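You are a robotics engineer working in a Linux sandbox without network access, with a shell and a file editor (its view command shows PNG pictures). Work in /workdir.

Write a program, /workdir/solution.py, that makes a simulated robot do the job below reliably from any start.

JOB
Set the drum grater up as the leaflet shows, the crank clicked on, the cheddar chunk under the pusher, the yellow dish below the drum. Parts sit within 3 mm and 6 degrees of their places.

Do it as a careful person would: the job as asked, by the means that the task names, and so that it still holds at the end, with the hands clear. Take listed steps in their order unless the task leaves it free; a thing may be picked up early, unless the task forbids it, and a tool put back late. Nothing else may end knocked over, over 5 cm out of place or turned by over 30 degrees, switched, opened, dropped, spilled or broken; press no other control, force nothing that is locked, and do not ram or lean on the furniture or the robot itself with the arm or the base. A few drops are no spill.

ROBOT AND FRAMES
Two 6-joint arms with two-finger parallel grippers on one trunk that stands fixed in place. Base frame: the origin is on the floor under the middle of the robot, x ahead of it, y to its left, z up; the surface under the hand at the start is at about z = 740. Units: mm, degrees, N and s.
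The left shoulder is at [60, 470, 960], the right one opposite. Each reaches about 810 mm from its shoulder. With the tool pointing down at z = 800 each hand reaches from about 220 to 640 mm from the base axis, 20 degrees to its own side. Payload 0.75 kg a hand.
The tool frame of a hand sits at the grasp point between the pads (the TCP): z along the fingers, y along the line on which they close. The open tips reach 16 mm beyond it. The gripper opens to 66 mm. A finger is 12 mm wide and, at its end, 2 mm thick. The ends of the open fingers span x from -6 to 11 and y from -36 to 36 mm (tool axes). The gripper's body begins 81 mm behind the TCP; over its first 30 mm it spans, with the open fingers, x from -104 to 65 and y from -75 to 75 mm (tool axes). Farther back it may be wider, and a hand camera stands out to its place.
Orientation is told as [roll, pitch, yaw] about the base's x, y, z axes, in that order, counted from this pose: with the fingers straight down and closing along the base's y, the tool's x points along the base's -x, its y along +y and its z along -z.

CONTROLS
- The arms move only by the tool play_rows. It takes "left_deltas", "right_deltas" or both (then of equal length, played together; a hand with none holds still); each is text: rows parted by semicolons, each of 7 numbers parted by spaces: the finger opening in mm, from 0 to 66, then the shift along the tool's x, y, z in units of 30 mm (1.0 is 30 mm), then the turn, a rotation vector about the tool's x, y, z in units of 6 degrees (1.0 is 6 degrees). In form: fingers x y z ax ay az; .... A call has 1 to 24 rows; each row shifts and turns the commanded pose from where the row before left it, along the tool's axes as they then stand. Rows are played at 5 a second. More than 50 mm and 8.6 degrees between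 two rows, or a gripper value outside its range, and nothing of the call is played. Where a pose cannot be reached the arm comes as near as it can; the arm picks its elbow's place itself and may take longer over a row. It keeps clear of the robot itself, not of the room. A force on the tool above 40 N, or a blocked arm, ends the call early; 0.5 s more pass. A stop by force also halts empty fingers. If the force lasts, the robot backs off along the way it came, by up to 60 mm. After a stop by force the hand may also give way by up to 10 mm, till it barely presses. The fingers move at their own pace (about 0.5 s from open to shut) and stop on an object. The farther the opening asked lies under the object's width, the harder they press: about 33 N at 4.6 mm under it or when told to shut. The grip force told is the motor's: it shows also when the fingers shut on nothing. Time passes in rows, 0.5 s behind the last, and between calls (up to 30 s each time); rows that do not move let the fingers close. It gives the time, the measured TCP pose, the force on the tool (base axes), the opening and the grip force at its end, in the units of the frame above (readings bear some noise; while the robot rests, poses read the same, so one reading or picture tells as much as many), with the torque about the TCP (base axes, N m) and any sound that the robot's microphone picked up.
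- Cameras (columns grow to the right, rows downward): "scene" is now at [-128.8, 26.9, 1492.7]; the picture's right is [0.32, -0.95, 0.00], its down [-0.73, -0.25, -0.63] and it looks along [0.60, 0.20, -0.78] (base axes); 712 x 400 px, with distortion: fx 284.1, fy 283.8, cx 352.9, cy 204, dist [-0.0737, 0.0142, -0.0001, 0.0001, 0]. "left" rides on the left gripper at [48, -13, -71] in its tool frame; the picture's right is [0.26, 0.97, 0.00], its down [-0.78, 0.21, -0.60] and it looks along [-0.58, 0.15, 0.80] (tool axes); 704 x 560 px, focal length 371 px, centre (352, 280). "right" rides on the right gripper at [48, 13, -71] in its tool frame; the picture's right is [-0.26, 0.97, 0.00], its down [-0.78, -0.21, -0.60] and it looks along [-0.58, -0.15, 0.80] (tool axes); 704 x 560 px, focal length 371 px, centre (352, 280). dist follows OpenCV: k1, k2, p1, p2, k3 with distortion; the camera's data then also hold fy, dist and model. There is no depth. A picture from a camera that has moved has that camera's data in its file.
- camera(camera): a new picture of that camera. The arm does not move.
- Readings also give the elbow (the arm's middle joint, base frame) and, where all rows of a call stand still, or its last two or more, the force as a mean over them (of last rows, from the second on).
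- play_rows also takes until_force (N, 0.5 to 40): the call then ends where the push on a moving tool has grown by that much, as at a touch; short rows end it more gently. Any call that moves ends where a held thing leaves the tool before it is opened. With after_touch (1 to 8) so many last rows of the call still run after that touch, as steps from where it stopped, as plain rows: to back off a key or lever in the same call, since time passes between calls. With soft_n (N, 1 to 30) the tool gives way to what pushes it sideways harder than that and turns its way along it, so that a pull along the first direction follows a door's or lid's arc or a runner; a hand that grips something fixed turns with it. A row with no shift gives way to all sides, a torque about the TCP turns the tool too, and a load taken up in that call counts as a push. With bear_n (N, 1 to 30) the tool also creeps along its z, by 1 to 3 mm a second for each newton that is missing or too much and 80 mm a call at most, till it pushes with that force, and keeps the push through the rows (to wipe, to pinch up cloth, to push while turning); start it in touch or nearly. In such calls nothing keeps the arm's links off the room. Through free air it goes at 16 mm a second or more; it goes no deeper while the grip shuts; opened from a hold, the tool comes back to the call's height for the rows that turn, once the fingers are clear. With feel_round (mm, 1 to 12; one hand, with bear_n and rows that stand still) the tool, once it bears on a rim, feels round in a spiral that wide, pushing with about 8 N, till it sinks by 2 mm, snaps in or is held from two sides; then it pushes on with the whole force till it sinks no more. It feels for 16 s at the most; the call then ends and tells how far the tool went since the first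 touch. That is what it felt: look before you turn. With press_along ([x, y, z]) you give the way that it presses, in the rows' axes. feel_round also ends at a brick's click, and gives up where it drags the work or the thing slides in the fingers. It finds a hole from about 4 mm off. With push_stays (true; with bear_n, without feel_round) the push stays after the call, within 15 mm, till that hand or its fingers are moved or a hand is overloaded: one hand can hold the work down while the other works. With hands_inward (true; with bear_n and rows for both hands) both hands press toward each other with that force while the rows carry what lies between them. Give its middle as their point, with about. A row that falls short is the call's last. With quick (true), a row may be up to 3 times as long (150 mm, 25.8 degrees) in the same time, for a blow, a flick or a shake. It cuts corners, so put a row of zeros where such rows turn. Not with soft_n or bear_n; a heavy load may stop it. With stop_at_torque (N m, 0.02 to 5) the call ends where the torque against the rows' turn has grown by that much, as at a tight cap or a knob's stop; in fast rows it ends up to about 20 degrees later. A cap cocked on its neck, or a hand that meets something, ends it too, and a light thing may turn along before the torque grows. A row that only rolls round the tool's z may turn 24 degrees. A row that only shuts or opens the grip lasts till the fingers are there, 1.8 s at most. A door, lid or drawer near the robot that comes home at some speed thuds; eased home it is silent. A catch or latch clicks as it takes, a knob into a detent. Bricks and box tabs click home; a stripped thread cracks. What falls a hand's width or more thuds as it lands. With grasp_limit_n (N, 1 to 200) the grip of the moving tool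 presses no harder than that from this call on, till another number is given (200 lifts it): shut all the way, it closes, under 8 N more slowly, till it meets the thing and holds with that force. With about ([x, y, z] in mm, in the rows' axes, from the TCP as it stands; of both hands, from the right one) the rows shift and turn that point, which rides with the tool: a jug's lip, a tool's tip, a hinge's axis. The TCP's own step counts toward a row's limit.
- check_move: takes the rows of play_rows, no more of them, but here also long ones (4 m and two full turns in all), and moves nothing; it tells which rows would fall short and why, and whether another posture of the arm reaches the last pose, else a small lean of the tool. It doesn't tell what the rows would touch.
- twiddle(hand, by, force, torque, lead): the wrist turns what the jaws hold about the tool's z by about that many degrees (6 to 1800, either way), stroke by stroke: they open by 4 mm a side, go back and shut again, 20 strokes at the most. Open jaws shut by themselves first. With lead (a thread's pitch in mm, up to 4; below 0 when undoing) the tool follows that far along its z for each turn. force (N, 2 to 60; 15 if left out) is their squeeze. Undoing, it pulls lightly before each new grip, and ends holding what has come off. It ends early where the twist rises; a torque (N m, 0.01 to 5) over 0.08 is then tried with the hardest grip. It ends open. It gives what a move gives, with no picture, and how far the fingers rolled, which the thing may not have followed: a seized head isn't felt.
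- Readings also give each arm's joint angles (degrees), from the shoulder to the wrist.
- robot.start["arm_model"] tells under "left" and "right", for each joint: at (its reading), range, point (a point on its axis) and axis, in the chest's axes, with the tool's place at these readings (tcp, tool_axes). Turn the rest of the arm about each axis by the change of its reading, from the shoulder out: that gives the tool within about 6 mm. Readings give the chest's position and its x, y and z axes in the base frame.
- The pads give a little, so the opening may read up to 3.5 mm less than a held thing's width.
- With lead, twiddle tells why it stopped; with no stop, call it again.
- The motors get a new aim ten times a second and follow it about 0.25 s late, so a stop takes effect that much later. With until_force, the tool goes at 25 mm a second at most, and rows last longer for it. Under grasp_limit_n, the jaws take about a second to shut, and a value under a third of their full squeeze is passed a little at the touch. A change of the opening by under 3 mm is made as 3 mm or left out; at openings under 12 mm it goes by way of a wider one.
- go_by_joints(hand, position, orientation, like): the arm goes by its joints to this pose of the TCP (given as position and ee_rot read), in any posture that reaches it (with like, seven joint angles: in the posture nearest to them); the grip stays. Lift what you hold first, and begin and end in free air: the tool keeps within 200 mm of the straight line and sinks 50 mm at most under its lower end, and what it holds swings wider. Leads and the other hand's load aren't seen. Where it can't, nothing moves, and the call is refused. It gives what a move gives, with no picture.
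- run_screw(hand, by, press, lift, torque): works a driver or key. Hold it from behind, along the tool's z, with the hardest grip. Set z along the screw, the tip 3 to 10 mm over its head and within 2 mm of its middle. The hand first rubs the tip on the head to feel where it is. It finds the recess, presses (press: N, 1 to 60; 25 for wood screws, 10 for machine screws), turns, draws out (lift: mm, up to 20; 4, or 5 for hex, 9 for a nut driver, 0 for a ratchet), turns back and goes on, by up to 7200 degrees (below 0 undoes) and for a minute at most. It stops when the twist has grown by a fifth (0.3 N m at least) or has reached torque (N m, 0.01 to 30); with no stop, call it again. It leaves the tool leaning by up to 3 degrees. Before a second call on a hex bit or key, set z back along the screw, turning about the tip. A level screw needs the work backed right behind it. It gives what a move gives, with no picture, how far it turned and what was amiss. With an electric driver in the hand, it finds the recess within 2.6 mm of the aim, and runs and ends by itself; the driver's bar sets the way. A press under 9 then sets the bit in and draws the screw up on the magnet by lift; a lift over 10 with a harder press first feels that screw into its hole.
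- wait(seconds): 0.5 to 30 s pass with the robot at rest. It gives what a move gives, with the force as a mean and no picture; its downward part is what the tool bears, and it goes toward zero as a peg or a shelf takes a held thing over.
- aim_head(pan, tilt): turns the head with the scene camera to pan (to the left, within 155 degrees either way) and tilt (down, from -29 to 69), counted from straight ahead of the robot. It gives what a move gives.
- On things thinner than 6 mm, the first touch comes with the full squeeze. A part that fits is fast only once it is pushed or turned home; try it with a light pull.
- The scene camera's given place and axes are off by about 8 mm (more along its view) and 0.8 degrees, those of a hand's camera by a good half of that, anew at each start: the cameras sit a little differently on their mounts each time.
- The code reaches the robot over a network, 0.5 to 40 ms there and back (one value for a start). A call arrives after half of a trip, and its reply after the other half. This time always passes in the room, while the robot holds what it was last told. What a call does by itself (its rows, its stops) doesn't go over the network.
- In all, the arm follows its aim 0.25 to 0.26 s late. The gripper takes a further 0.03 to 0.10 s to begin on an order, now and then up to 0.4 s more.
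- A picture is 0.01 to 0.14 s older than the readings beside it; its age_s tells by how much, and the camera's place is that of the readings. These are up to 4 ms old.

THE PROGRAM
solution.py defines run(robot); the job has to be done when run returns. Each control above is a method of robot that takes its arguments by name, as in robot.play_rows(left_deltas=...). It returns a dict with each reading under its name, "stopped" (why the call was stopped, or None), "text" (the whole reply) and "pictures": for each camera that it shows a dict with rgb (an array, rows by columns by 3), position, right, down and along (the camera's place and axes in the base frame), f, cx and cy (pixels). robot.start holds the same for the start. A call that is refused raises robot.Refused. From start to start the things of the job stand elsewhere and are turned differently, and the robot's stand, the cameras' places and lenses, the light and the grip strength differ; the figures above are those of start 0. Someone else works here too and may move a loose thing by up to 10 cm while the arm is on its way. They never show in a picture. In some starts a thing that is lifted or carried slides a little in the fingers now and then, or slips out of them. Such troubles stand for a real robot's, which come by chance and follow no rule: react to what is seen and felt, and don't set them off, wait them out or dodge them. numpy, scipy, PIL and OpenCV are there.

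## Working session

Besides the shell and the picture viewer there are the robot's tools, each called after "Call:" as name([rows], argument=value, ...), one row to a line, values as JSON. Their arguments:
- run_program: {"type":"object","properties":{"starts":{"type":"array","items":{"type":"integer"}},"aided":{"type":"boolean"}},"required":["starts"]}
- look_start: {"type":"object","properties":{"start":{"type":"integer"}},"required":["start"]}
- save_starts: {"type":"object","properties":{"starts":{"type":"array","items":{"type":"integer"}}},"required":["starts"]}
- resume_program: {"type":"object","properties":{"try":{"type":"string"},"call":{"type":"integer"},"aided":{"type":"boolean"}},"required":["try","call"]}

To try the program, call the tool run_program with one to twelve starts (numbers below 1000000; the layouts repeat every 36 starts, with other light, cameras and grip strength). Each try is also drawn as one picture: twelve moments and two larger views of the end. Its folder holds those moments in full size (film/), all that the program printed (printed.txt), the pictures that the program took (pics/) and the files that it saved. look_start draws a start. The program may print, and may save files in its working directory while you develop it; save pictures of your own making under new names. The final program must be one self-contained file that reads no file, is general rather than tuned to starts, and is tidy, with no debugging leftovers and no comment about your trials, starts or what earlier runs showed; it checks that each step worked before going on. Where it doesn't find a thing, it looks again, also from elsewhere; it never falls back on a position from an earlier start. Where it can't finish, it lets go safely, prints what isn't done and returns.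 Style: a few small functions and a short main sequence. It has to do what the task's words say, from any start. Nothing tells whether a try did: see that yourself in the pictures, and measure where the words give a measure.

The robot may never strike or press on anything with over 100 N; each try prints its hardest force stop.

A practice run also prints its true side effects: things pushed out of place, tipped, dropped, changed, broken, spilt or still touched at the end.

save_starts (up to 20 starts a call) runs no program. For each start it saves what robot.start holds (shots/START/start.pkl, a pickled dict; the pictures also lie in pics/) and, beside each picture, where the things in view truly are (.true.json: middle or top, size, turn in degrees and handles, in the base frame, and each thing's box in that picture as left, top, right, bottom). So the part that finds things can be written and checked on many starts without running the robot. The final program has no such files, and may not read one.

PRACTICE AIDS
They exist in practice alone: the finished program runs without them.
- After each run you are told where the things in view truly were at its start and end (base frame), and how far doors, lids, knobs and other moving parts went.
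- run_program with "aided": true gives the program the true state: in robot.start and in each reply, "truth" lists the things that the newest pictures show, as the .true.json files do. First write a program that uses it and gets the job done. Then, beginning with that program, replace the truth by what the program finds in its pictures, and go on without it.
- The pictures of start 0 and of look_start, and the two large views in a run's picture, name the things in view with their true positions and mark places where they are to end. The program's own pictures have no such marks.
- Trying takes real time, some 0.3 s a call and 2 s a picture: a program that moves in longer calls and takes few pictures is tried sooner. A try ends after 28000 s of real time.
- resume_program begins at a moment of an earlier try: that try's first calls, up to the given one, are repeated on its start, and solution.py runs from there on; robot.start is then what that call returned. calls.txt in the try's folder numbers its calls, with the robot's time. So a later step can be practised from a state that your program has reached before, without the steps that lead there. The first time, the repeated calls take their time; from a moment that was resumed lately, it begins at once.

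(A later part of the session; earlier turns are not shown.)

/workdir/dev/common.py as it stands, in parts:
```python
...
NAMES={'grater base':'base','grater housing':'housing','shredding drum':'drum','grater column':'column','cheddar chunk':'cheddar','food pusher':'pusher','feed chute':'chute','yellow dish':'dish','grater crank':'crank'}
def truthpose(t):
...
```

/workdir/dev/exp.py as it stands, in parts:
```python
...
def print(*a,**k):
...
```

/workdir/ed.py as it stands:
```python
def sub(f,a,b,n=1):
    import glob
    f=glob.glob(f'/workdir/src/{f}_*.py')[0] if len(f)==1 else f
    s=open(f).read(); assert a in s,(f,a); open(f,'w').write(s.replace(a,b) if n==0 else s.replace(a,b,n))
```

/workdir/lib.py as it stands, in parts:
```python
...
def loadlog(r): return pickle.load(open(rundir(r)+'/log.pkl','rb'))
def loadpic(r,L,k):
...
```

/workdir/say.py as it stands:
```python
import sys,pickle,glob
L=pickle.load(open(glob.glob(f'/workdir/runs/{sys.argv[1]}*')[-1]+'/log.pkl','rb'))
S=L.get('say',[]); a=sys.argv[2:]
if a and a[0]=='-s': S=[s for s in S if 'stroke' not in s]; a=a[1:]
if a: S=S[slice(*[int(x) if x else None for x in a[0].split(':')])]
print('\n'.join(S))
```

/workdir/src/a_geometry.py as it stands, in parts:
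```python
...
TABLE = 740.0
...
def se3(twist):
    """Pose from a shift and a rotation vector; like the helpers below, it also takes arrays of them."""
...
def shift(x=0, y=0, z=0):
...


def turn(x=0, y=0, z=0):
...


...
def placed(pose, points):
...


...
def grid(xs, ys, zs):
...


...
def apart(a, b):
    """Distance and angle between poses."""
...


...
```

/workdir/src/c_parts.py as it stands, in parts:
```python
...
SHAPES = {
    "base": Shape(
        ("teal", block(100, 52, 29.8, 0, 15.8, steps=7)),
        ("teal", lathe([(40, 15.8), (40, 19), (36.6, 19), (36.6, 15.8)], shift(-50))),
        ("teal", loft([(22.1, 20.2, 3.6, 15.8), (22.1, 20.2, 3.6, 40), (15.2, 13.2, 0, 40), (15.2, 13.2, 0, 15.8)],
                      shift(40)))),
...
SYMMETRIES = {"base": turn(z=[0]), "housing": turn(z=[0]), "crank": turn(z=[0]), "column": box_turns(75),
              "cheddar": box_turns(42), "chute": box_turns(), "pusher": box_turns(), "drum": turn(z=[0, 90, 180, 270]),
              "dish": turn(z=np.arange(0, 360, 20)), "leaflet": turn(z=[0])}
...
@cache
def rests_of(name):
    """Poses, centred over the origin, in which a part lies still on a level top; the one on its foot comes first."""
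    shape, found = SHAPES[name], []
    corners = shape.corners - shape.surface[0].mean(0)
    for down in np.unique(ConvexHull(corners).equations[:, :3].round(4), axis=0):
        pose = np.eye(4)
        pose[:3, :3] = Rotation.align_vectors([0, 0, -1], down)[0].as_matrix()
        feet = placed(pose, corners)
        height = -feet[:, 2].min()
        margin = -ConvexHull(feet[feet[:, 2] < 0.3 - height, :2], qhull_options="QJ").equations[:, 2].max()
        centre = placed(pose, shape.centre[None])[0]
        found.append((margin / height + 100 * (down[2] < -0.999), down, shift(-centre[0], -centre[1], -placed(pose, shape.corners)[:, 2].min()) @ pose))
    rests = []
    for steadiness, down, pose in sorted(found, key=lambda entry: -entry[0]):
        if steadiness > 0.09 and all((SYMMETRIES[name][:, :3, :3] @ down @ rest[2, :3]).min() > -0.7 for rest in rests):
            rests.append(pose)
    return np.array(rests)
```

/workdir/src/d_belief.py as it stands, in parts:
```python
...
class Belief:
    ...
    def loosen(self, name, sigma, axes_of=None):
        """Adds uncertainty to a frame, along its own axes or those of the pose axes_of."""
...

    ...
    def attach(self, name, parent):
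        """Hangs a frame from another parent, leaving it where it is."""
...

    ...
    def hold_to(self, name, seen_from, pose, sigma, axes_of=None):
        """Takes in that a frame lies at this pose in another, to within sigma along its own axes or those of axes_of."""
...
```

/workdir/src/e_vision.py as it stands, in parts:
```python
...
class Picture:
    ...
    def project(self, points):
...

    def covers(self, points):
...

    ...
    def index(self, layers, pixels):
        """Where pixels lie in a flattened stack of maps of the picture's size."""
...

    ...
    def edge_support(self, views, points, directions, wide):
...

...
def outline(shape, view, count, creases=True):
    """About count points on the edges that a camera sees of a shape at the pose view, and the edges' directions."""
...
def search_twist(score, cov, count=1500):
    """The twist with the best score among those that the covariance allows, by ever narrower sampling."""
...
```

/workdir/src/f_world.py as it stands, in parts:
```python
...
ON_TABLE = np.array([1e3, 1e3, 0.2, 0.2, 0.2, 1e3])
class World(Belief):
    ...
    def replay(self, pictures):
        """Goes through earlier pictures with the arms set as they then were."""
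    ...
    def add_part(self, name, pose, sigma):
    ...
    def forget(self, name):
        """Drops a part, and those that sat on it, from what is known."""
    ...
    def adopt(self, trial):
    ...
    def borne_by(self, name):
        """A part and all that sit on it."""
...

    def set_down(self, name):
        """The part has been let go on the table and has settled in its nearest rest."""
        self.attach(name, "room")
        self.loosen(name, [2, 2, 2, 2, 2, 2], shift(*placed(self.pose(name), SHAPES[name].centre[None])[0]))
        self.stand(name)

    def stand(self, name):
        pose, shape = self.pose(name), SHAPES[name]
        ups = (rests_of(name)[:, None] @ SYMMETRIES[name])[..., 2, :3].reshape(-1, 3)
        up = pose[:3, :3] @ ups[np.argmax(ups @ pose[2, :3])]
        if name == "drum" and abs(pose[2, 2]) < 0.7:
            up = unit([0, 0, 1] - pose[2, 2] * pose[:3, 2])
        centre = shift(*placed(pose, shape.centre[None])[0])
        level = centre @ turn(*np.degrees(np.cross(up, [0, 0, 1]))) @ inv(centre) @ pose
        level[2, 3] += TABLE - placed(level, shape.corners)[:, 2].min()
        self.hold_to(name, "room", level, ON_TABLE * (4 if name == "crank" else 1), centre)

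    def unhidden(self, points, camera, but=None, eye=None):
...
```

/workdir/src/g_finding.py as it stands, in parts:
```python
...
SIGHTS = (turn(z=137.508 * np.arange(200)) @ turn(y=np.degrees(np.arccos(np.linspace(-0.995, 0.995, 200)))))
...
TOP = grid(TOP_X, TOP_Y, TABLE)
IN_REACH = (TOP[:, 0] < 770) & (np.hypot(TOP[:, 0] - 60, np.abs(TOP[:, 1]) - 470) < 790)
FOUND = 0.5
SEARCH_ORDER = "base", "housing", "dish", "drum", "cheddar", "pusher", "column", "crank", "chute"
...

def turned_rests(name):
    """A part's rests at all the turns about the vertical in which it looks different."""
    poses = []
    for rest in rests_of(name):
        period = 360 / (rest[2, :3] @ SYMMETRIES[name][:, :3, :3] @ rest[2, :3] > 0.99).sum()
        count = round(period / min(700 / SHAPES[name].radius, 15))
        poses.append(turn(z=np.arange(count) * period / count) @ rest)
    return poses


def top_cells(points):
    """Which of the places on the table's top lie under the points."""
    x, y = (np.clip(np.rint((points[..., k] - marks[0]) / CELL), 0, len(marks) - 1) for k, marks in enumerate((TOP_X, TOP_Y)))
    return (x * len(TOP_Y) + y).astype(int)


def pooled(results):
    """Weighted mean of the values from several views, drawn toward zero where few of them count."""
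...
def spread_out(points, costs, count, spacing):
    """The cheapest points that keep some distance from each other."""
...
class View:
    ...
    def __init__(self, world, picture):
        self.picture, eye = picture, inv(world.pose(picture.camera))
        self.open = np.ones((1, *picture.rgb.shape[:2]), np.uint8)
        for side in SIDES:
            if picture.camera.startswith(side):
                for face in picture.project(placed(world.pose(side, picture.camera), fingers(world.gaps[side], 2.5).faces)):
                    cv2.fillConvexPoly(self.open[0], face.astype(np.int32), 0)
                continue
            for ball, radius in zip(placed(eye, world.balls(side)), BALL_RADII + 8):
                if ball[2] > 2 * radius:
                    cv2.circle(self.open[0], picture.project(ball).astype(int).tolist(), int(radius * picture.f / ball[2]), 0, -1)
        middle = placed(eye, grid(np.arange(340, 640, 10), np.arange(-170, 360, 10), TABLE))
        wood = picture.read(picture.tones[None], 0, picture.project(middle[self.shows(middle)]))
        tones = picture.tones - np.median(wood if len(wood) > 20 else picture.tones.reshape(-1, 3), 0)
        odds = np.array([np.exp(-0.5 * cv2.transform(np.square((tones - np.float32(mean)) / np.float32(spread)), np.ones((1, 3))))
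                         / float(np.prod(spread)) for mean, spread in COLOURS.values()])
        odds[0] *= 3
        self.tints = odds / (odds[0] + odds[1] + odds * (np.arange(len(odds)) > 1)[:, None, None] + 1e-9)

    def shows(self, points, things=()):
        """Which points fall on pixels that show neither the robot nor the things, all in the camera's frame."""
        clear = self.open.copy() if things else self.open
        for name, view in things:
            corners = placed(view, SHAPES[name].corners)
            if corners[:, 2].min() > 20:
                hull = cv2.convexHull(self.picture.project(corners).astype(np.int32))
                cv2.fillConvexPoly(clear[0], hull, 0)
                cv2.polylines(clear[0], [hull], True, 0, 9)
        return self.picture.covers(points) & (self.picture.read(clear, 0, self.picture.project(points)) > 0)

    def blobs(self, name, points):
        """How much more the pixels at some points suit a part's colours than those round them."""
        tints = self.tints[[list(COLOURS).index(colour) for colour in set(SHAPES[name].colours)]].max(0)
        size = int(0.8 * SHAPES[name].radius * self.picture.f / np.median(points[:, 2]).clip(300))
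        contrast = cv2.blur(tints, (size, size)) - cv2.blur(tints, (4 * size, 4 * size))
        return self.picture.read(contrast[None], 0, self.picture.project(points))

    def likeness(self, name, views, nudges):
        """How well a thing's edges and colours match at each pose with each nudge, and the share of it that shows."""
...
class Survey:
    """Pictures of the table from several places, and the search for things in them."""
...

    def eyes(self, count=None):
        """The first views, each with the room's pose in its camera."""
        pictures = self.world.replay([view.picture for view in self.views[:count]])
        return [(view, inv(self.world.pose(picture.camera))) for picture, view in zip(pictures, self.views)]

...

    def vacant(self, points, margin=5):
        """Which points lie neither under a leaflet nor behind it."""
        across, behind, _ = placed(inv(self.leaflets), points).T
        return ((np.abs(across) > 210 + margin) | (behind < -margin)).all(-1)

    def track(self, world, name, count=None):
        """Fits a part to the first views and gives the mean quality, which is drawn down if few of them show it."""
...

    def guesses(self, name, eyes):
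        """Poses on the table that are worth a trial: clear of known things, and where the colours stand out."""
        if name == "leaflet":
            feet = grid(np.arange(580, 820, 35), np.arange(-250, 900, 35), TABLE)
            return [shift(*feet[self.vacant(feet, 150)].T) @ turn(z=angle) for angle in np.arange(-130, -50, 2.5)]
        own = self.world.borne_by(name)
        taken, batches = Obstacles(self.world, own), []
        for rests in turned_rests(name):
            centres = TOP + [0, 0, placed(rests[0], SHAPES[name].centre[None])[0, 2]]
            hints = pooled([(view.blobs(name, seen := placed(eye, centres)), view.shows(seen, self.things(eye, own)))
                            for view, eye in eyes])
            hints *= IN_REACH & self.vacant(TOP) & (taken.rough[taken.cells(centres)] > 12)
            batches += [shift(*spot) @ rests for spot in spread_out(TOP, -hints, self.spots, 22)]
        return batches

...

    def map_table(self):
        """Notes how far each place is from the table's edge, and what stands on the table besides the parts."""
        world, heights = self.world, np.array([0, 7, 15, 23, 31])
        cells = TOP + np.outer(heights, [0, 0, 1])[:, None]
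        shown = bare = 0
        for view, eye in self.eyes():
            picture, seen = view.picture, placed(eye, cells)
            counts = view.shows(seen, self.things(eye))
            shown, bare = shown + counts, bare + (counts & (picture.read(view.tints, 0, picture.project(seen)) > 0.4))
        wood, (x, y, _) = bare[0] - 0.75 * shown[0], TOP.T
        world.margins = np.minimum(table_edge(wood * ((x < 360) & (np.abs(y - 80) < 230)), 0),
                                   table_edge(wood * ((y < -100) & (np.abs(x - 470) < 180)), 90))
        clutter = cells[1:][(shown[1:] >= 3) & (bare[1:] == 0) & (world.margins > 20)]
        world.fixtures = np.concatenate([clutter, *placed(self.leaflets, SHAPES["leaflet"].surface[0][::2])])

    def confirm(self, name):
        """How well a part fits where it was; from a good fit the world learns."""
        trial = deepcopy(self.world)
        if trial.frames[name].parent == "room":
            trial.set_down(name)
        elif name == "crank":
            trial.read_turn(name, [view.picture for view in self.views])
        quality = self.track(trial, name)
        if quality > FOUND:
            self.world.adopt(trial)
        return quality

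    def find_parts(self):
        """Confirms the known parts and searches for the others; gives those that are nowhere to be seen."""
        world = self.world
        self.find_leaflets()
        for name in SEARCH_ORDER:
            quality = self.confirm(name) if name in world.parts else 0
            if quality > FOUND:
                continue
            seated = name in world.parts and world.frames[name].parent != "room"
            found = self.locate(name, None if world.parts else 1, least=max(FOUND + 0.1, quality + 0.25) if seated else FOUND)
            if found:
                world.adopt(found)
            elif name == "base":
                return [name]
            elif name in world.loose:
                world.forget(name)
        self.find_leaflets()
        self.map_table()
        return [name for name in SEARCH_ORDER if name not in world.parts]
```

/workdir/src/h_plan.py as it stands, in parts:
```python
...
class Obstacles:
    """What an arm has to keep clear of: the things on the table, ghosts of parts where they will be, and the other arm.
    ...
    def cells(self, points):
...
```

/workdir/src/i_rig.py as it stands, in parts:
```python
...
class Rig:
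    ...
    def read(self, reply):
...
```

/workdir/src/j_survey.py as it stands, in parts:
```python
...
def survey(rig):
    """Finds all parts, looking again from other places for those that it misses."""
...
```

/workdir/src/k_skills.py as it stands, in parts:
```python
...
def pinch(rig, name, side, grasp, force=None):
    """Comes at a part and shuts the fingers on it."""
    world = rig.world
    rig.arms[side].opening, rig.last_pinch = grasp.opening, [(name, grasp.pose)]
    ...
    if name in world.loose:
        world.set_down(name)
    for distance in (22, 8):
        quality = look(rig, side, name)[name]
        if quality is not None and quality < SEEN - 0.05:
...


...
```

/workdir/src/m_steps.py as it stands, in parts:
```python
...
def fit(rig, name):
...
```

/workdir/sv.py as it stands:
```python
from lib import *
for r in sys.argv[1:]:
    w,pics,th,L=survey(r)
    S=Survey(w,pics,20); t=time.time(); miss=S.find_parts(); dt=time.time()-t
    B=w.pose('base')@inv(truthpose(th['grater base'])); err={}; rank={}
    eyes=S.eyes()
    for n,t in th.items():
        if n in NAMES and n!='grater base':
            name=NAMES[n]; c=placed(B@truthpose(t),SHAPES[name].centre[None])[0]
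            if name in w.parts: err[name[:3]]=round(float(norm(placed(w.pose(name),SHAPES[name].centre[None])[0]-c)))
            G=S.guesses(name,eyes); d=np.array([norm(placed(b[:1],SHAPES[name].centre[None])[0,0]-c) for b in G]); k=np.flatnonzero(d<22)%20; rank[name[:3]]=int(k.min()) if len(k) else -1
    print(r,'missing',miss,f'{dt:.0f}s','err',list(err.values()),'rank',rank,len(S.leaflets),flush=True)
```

```bash
cd /workdir && cat > t.py <<'E'
from ed import sub
sub('c','''@cache
def rests_of(name):
    """Poses, centred over the origin, in which a part lies still on a level top; the one on its foot comes first."""''','''def grounded(name, pose):
    """The pose, shifted so that the part's middle is over the origin and its lowest point at height zero."""
    x, y, _ = placed(pose, SHAPES[name].centre[None])[0]
    return shift(-x, -y, -placed(pose, SHAPES[name].corners)[:, 2].min()) @ pose


@cache
def rests_of(name):
    """Grounded poses in which a part lies still on a level top; the one on its foot comes first."""''')
sub('c','''        centre = placed(pose, shape.centre[None])[0]
        found.append((margin / height + 100 * (down[2] < -0.999), down, shift(-centre[0], -centre[1], -placed(pose, shape.corners)[:, 2].min()) @ pose))
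''','''        found.append((margin / height + 100 * (down[2] < -0.999), down, grounded(name, pose)))
''')
sub('f','''    def set_down(self, name):
        """The part has been let go on the table and has settled in its nearest rest."""
        self.attach(name, "room")
        self.loosen(name, [2, 2, 2, 2, 2, 2], shift(*placed(self.pose(name), SHAPES[name].centre[None])[0]))
        self.stand(name)

    def stand(self, name):
''','''    def middle(self, name):
        """A frame with the room's axes in a part's middle."""
        return shift(*placed(self.pose(name), SHAPES[name].centre[None])[0])

    def set_down(self, name, within=np.inf):
        """The part has been left on the table, where it may have shifted a little."""
        self.attach(name, "room")
        self.loosen(name, [2, 2, 2, 2, 2, 2], self.middle(name))
        self.stand(name, within)

    def stand(self, name, within=np.inf):
        """Takes in that a part lies in its nearest rest, unless it is not within so many mm and degrees of that."""
''')
sub('f','''        centre = shift(*placed(pose, shape.centre[None])[0])
        level = centre''','''        centre = self.middle(name)
        level = centre''')
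sub('f','''        self.hold_to(name, "room", level, ON_TABLE * (4 if name == "crank" else 1), centre)
''','''        if max(apart(pose, level)) < within:
            self.hold_to(name, "room", level, ON_TABLE * (4 if name == "crank" else 1), centre)
''')
sub('k','''        world.set_down(name)
    for distance''','''        world.set_down(name, within=4)
    for distance''')
sub('g','trial.set_down(name)','trial.set_down(name, within=4)')
s=open('src/g_finding.py').read()
a=s.index('def turned_rests'); b=s.index('def top_cells')
s=s[:a]+'''@cache
def tumbles_of(name):
    """Grounded poses with every side of a part up, in one of which it lies if it has fallen against something."""
    poses = []
    for pose in inv(SIGHTS):
        if all((SYMMETRIES[name][:, :3, :3] @ pose[2, :3] @ known[2, :3]).max() < 0.98 for known in poses):
            poses.append(grounded(name, pose))
    return np.array(poses)


def turned(name, rest):
    """A part's rest at all the turns about the vertical in which it looks different."""
    period = 360 / (rest[2, :3] @ SYMMETRIES[name][:, :3, :3] @ rest[2, :3] > 0.99).sum()
    count = round(period / min(700 / SHAPES[name].radius, 15))
    return turn(z=np.arange(count) * period / count) @ rest


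'''+s[b:]
a=s.index('    def shows(self'); b=s.index('    def blobs(')
s=s[:a]+'''    def mask(self, things):
        """From now on, leaves out the pixels that show these things, which are given with their poses in the camera."""
        self.clear = self.open.copy()
        for name, view in things:
            corners = placed(view, SHAPES[name].corners)
            if corners[:, 2].min() > 20:
                hull = cv2.convexHull(self.picture.project(corners).astype(np.int32))
                cv2.fillConvexPoly(self.clear[0], hull, 0)
                cv2.polylines(self.clear[0], [hull], True, 0, 9)

    def shows(self, points):
        """Which points, given in the camera's frame, fall on pixels that show neither the robot nor masked things."""
        return self.picture.covers(points) & (self.picture.read(self.clear, 0, self.picture.project(points)) > 0)

'''+s[b:]
s=s.replace('self.open = np.ones(','self.open = self.clear = np.ones(')
a=s.index('    def eyes(self'); b=s.index('    def vacant(')
s=s[:a]+'''    def eyes(self, count=None, but=()):
        """The first views, with the leaflets and all but some parts masked, each with the room's pose in its camera."""
        world, eyes = self.world, []
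        things = [(name, world.pose(name)) for name in world.parts if name not in but]
        things += [("leaflet", pose) for pose in self.leaflets]
        for picture, view in zip(world.replay([view.picture for view in self.views[:count]]), self.views):
            eyes.append((view, inv(world.pose(picture.camera))))
            view.mask([(name, eyes[-1][1] @ pose) for name, pose in things])
        return eyes

'''+s[b:]
a=s.index('    def guesses(self'); b=s.index('    def map_table(')
s=s[:a]+'''    def places(self, name, eyes, height, count, room):
        """Places on the table, with so much room round them, where a part's colours stand out at this height."""
        centres, taken = TOP + [0, 0, height], Obstacles(self.world, self.world.borne_by(name))
        hints = pooled([(view.blobs(name, seen := placed(eye, centres)), view.shows(seen)) for view, eye in eyes])
        return spread_out(TOP, -hints * IN_REACH * self.vacant(TOP) * (taken.rough[taken.cells(centres)] > room), count, 22)

    def guesses(self, name, eyes, propped):
        """Batches of poses that are worth a trial."""
        if name == "leaflet":
            feet = grid(np.arange(580, 820, 35), np.arange(-250, 900, 35), TABLE)
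            return [shift(*feet[self.vacant(feet, 150)].T) @ turn(z=angle) for angle in np.arange(-130, -50, 2.5)]
        centre = SHAPES[name].centre[None]
        if propped:
            places = self.places(name, eyes, placed(tumbles_of(name), centre)[..., 2].mean() + 5, 8, 0)
            return [(shift(*places.T)[:, None] @ turned(name, rest)).reshape(-1, 4, 4) for rest in tumbles_of(name)]
        return [shift(*place) @ turned(name, rest) for rest in rests_of(name)
                for place in self.places(name, eyes, placed(rest, centre)[0, 2], self.spots, 12)]

    def candidates(self, name, eyes, propped):
        """A few unlike poses in which a thing matches the views best."""
        shape, poses, scores, best = SHAPES[name], [], [], []
        nudges = grid(*[np.arange(-12, 13, 6)] * 2, [2, 15]) if propped else grid(*[np.arange(-15, 16, 5)] * 2, 0)
        for batch in self.guesses(name, eyes, propped):
            merit = pooled([view.likeness(name, eye @ batch, nudges @ eye[:3, :3].T) for view, eye in eyes])
            poses.append(shift(*nudges[merit.argmax(1)].T) @ batch)
            scores.append(merit.max(1))
        poses, scores, probes = np.concatenate(poses), np.concatenate(scores), shape.centre + 0.5 * shape.radius * np.eye(3)
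        least = 0.8 * scores.max()
        while len(best) < (16 if propped else 6) and scores.max() > least:
            best.append(poses[scores.argmax()])
            for twin in placed(best[-1] @ SYMMETRIES[name], probes):
                scores[norm(placed(poses, probes) - twin, axis=2).max(1) < 8 + 0.2 * shape.radius] = 0
        return best

    def polish(self, name, eyes, pose, sigma):
        """The pose, within sigma of the given one, whose edges all views together show best."""
        middle, sights = shift(*placed(pose, SHAPES[name].centre[None])[0]), []
        for view, eye in eyes:
            points, directions = outline(SHAPES[name], eye @ pose, 90)
            if (shown := view.shows(placed(eye @ pose, points))).any():
                sights.append((view.picture, eye @ middle, points[shown], directions[shown], shown.mean()))

        def score(steps, wide):
            return pooled([(picture.edge_support(at @ steps @ inv(middle) @ pose, points, directions, wide).mean(1), share)
                           for picture, at, points, directions, share in sights])

        return middle @ se3(search_twist(score, np.diag(np.square(sigma)), 600)) @ inv(middle) @ pose

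    def locate(self, name, searched=None, checked=None, propped=False):
        """The quality of a thing's best fit, and a copy of the world with it there; so many views are searched and checked."""
        eyes = self.eyes(searched, self.world.borne_by(name) + ["base"] * propped)
        sigma, fits = np.array([5, 5, 5, 8, 8, 8] if propped else [4, 4, 0.5, 0.5, 0.5, 7]), [(0, None)]
        for pose in self.candidates(name, eyes, propped):
            for share in () if searched else (1, 0.5):
                pose = self.polish(name, eyes, pose, share * sigma)
            trial = deepcopy(self.world)
            trial.add_part(name, pose, [1] * 6)
            trial.loosen(name, [15, 15, 1, 1, 1, 5] if searched else 0.5 * sigma, trial.middle(name))
            trial.stand(name, 4)
            fits.append((self.track(trial, name, checked), trial))
        return max(fits, key=lambda fit: fit[0])

    def find_leaflets(self):
        self.leaflets = self.leaflets[:0]
        for _ in range(2):
            quality, found = self.locate("leaflet", 1, 1)
            if quality < FOUND:
                return
            self.leaflets = np.r_[self.leaflets, [found.pose("leaflet")]]

'''+s[b:]
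s=s.replace('counts = view.shows(seen, self.things(eye))','counts = view.shows(seen)')
a=s.index('    def find_parts(')
s=s[:a]+'''    def search(self, name, least, propped):
        """Takes a part to be where it fits best, if that fit is good enough; gives the best quality so far."""
        quality, found = self.locate(name, None if self.world.parts else 1, propped=propped)
        if quality > least + 0.1 * propped:
            self.world.adopt(found)
            return quality
        return 0

    def find_parts(self):
        """Confirms the known parts and searches for the others; gives those that are nowhere to be seen."""
        world, doubts = self.world, {}
        self.find_leaflets()
        for name in SEARCH_ORDER:
            quality = self.confirm(name) if name in world.parts else 0
            if quality > FOUND:
                continue
            if name in world.parts and world.frames[name].parent != "room":
                self.search(name, max(FOUND + 0.1, quality + 0.25), False)
            elif quality := self.search(name, FOUND, False):
                doubts[name] = quality
            elif name == "base":
                return [name]
            else:
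                world.forget(name)
                doubts[name] = FOUND - 0.05
        for name, quality in doubts.items():
            if quality < 0.62 and name != "base":
                self.search(name, quality, True)
        self.find_leaflets()
        self.map_table()
        return [name for name in SEARCH_ORDER if name not in world.parts]


'''
s=s.replace('if that fit is good enough; gives the best quality so far."""','if that fit is good enough; gives its quality, or else zero."""')
open('src/g_finding.py','w').write(s)
open('sv.py','w').write('''from lib import *
_loc=Survey.locate; Q={}
def loc(s,name,*a,**k):
    r=_loc(s,name,*a,**k); Q[name[:3]+('*' if k.get('propped') else '')]=round(float(r[0]),2); return r
Survey.locate=loc
if __name__=='__main__':
  for r in sys.argv[1:]:
    w,pics,th,L=survey(r); Q.clear()
    S=Survey(w,pics,20); t=time.time(); miss=S.find_parts(); dt=time.time()-t
    B=w.pose('base')@inv(truthpose(th['grater base'])); err={}
    for n,t in th.items():
        if n in NAMES and n!='grater base':
            name=NAMES[n]; c=placed(B@truthpose(t),SHAPES[name].centre[None])[0]
            if name in w.parts: err[name[:3]]=round(float(norm(placed(w.pose(name),SHAPES[name].centre[None])[0]-c)))
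    print(r,miss,f'{dt:.0f}s','err',max(err.values()),' '.join(f'{k}{v}' for k,v in Q.items()),len(S.leaflets),flush=True)
''')
E
python3 t.py; export OMP_NUM_THREADS=1; python3 sv.py 030_start118 030_start117 030_start110 030_start112 029_start74 029_start81 029_start100 029_start76 & python3 sv.py 010_start36 010_start37 010_start38 011_start51 011_start54 011_start59 028_start72 028_start73; wait
```

```text
030_start118 [] 16s err 3 lea0.63 bas0.73 hou0.7 dis0.68 dru0.67 che0.74 pus0.7 col0.73 cra0.66 chu0.69 2
030_start117 [] 15s err 2 lea0.68 bas0.76 hou0.71 dis0.73 dru0.73 che0.67 pus0.8 col0.71 cra0.73 chu0.68 2
010_start36 [] 40s err 3 lea0.71 bas0.71 hou0.71 dis0.74 dru0.6 che0.56 pus0.69 col0.74 cra0.6 chu0.62 dru*0.59 che*0.84 cra*0.53 2
030_start110 [] 21s err 4 lea0.63 bas0.73 hou0.76 dis0.73 dru0.57 che0.75 pus0.76 col0.64 cra0.74 chu0.66 dru*0.63 2
010_start37 [] 26s err 2 lea0.63 bas0.74 hou0.76 dis0.74 dru0.59 che0.68 pus0.62 col0.76 cra0.73 chu0.61 dru*0.6 chu*0.6 2
030_start112 [] 13s err 2 lea0.64 bas0.72 hou0.76 dis0.74 dru0.75 che0.71 pus0.78 col0.74 cra0.83 chu0.75 2
010_start38 [] 17s err 3 lea0.63 bas0.75 hou0.74 dis0.67 dru0.56 che0.78 pus0.84 col0.67 cra0.75 chu0.64 dru*0.6 2
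011_start51 [] 14s err 2 lea0.68 bas0.77 hou0.76 dis0.7 dru0.65 che0.73 pus0.73 col0.7 cra0.73 chu0.66 2
029_start74 [] 29s err 3 lea0.63 bas0.71 hou0.66 dis0.65 dru0.54 che0.68 pus0.8 col0.58 cra0.68 chu0.59 dru*0.6 col*0.59 chu*0.6 2
029_start81 [] 15s err 1 lea0.69 bas0.75 hou0.77 dis0.73 dru0.7 che0.67 pus0.78 col0.72 cra0.72 chu0.67 2
011_start54 [] 25s err 2 lea0.64 bas0.72 hou0.66 dis0.69 dru0.68 che0.7 pus0.77 col0.73 cra0.58 chu0.64 cra*0.47 2
029_start100 [] 14s err 2 lea0.7 bas0.72 hou0.76 dis0.67 dru0.67 che0.76 pus0.66 col0.77 cra0.77 chu0.68 2
029_start76 [] 15s err 2 lea0.62 bas0.65 hou0.72 dis0.64 dru0.71 che0.67 pus0.69 col0.67 cra0.73 chu0.71 2
011_start59 [] 24s err 2 lea0.63 bas0.7 hou0.61 dis0.7 dru0.63 che0.69 pus0.63 col0.64 cra0.63 chu0.63 hou*0.62 2
028_start72 [] 46s err 3 lea0.75 bas0.71 hou0.67 dis0.73 dru0.61 che0.57 pus0.76 col0.66 cra0.59 chu0.65 dru*0.61 che*0.81 cra*0.37 2
028_start73 [] 33s err 1 lea0.68 bas0.73 hou0.69 dis0.77 dru0.59 che0.65 pus0.64 col0.68 cra0.67 chu0.6 dru*0.6 chu*0.6 2
```

```bash
cd /workdir && cat > t.py <<'E'
from sv import *
w,pics,th,L=survey('028_start72')
_t=Survey.track
def tr(s,world,name,count=None):
    q=_t(s,world,name,count)
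    if name=='cheddar': print(round(float(q),2),world.middle(name)[:3,3].round(),world.pose(name)[2,:3].round(2),np.degrees(np.arctan2(*world.pose(name)[1::-1,0])).round())
    return q
Survey.track=tr
S=Survey(w,pics,20); S.find_parts(); print(th['cheddar chunk'])
E
cat > sv2.py <<'E'
# re-run a later survey of a run: sv2.py run first_call...
from sv import *
r=sys.argv[1]; L=loadlog(r)
sc=[k for k,p in enumerate(L['pics']) if p['camera']=='scene']
for n in map(int,sys.argv[2:]):
    k=[k for k in sc if L['pics'][k]['n']>=n][0]; Q.clear()
    pics=[loadpic(r,L,j)[1] for j in range(k,k+7)]; w=loadpic(r,L,k+6)[0]; w.failed_grasps=[]
    t=time.time(); S=Survey(w,pics,20); miss=S.find_parts()
    print(L['pics'][k]['n'],miss,f'{time.time()-t:.0f}s',Q,[(n,w.middle(n)[:3,3].round().tolist(),w.pose(n)[2,:3].round(2).tolist()) for n in w.loose if n[:3] in Q])
E
export OMP_NUM_THREADS=1; python3 t.py | head -12 & python3 sv2.py 030_start117 296 364 430 497; wait
```

```text
0.57 [ 616. -258.  761.] [0. 0. 1.] -7.0
0.44 [366. 489. 754.] [0. 1. 0.] 90.0
0.41 [364. 492. 754.] [-0.  1. -0.] -1.0
0.41 [ 617. -259.  761.] [0. 0. 1.] 77.0
0.41 [371. 485. 758.] [ 1. -0.  0.] 56.0
0.43 [367. 486. 761.] [ 0. -0.  1.] -2.0
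0.62 [ 615. -256.  763.] [ 1.   -0.03 -0.09] -24.0
0.74 [ 617. -257.  761.] [-0.  0. -1.] 172.0
0.52 [ 616. -257.  759.] [-0.03 -0.05 -1.  ] -106.0
0.5 [ 615. -258.  767.] [-0.13  0.99  0.08] -93.0
0.46 [ 623. -256.  762.] [-0.11 -0.35 -0.93] -82.0
0.53 [ 616. -252.  771.] [ 0.07  0.98 -0.16] -1.0
300 [] 24s {'lea': 0.6, 'hou': 0.36, 'che': 0.71, 'hou*': 0.8} [('housing', [451.0, 56.0, 778.0], [-0.22, -0.91, 0.36]), ('cheddar', [377.0, 7.0, 761.0], [-0.0, -0.0, 1.0])]
366 [] 19s {'lea': 0.69, 'hou': 0.36, 'hou*': 0.78} [('housing', [451.0, 56.0, 778.0], [-0.22, -0.91, 0.36])]
432 [] 18s {'lea': 0.61, 'hou': 0.37, 'hou*': 0.76} [('housing', [451.0, 56.0, 778.0], [-0.22, -0.91, 0.36])]
499 [] 18s {'lea': 0.61, 'hou': 0.37, 'hou*': 0.79} [('housing', [450.0, 56.0, 778.0], [-0.22, -0.91, 0.36])]
```

```bash
cd /workdir && python3 say.py 030_start112 | awk '/== pusher/,0' | grep -v ^parts | cut -c1-140 | head -40; python3 show.py 030_start112 418-437 dish 330 4
```

```text
[409 t=847] == pusher
plan dish left 10 tilt 46 46 w 4 sk 0 at 41.0 -4.4 39.9 to [411. -64. 756.]
 [421] hold dish True 3.4 q0.67 -0.4 0.0 0.7 0.1 -0.5 -0.2
 [423] hold dish False 2.9 q0.62 -2.8 0.2 -1.5 0.4 -9.3 -0.5
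plan dish left 10 tilt 45 37 w 4 sk 0 at 40.2 -4.1 37.6 to [411. -63. 756.]
 [425] hold dish False 2.9 q0.78 -0.8 0.4 12.4 0.8 0.4 -0.8
plan dish left 10 tilt 37 46 w 4 sk 0 at 43.5 4.7 48.0 to [411. -63. 756.]
 [427] hold dish True 2.9 q0.70 -0.6 0.4 11.9 1.0 0.0 -1.1
[427 t=880] == fetched dish
PRINT 436 Looking again: cannot make out the dish.
 [437] hold dish True 2.9 q0.75 -0.3 0.4 11.4 1.2 -0.3 -1.2
plan dish left 308 tilt 45 45 w 4 sk 0 at 43.1 3.6 47.8 to [560.  36. 740.]
 [441] hold dish True 2.8 q0.75 -0.3 0.5 11.4 1.3 -4.0 -1.1
[446 t=923] == down
  turn crank lead 1524
[469 t=991] == survey
plan dish left 14 tilt 46 46 w 4 sk 0 at 28.6 29.7 39.9 to [411. -63. 756.]
 [479] hold dish True 4.8 q0.85 1.6 -0.4 1.1 -0.4 -2.2 -0.1
 [481] hold dish True 4.8 q0.95 1.5 -0.7 0.2 -0.8 -3.1 0.1
[481 t=1022] == fetched dish
 [485] lined 0.3 -3.2 12.7 -0.1 0.9 0.0 sd 0.3 0.2 0.2 0.2 0.2 1.0
  [487] stroke 0.6 F0: 0.0 0.6 2.4 -0.1 0.2 -0.3 | -4.4 3.4 -0.7
  [488] stroke -1.0 F0: 0.3 0.4 0.4 -0.2 -0.1 -0.4 | -4.0 4.2 -0.1
 [489] hold dish True 4.8 q0.91 1.4 -1.0 -0.6 -1.1 -4.0 0.3
 [493] seated dish 0.4 0.7 0.2 0.1 -0.0 0.0
[493 t=1038] == dish
  turn crank lead 1361
[518 t=1112] == survey
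```

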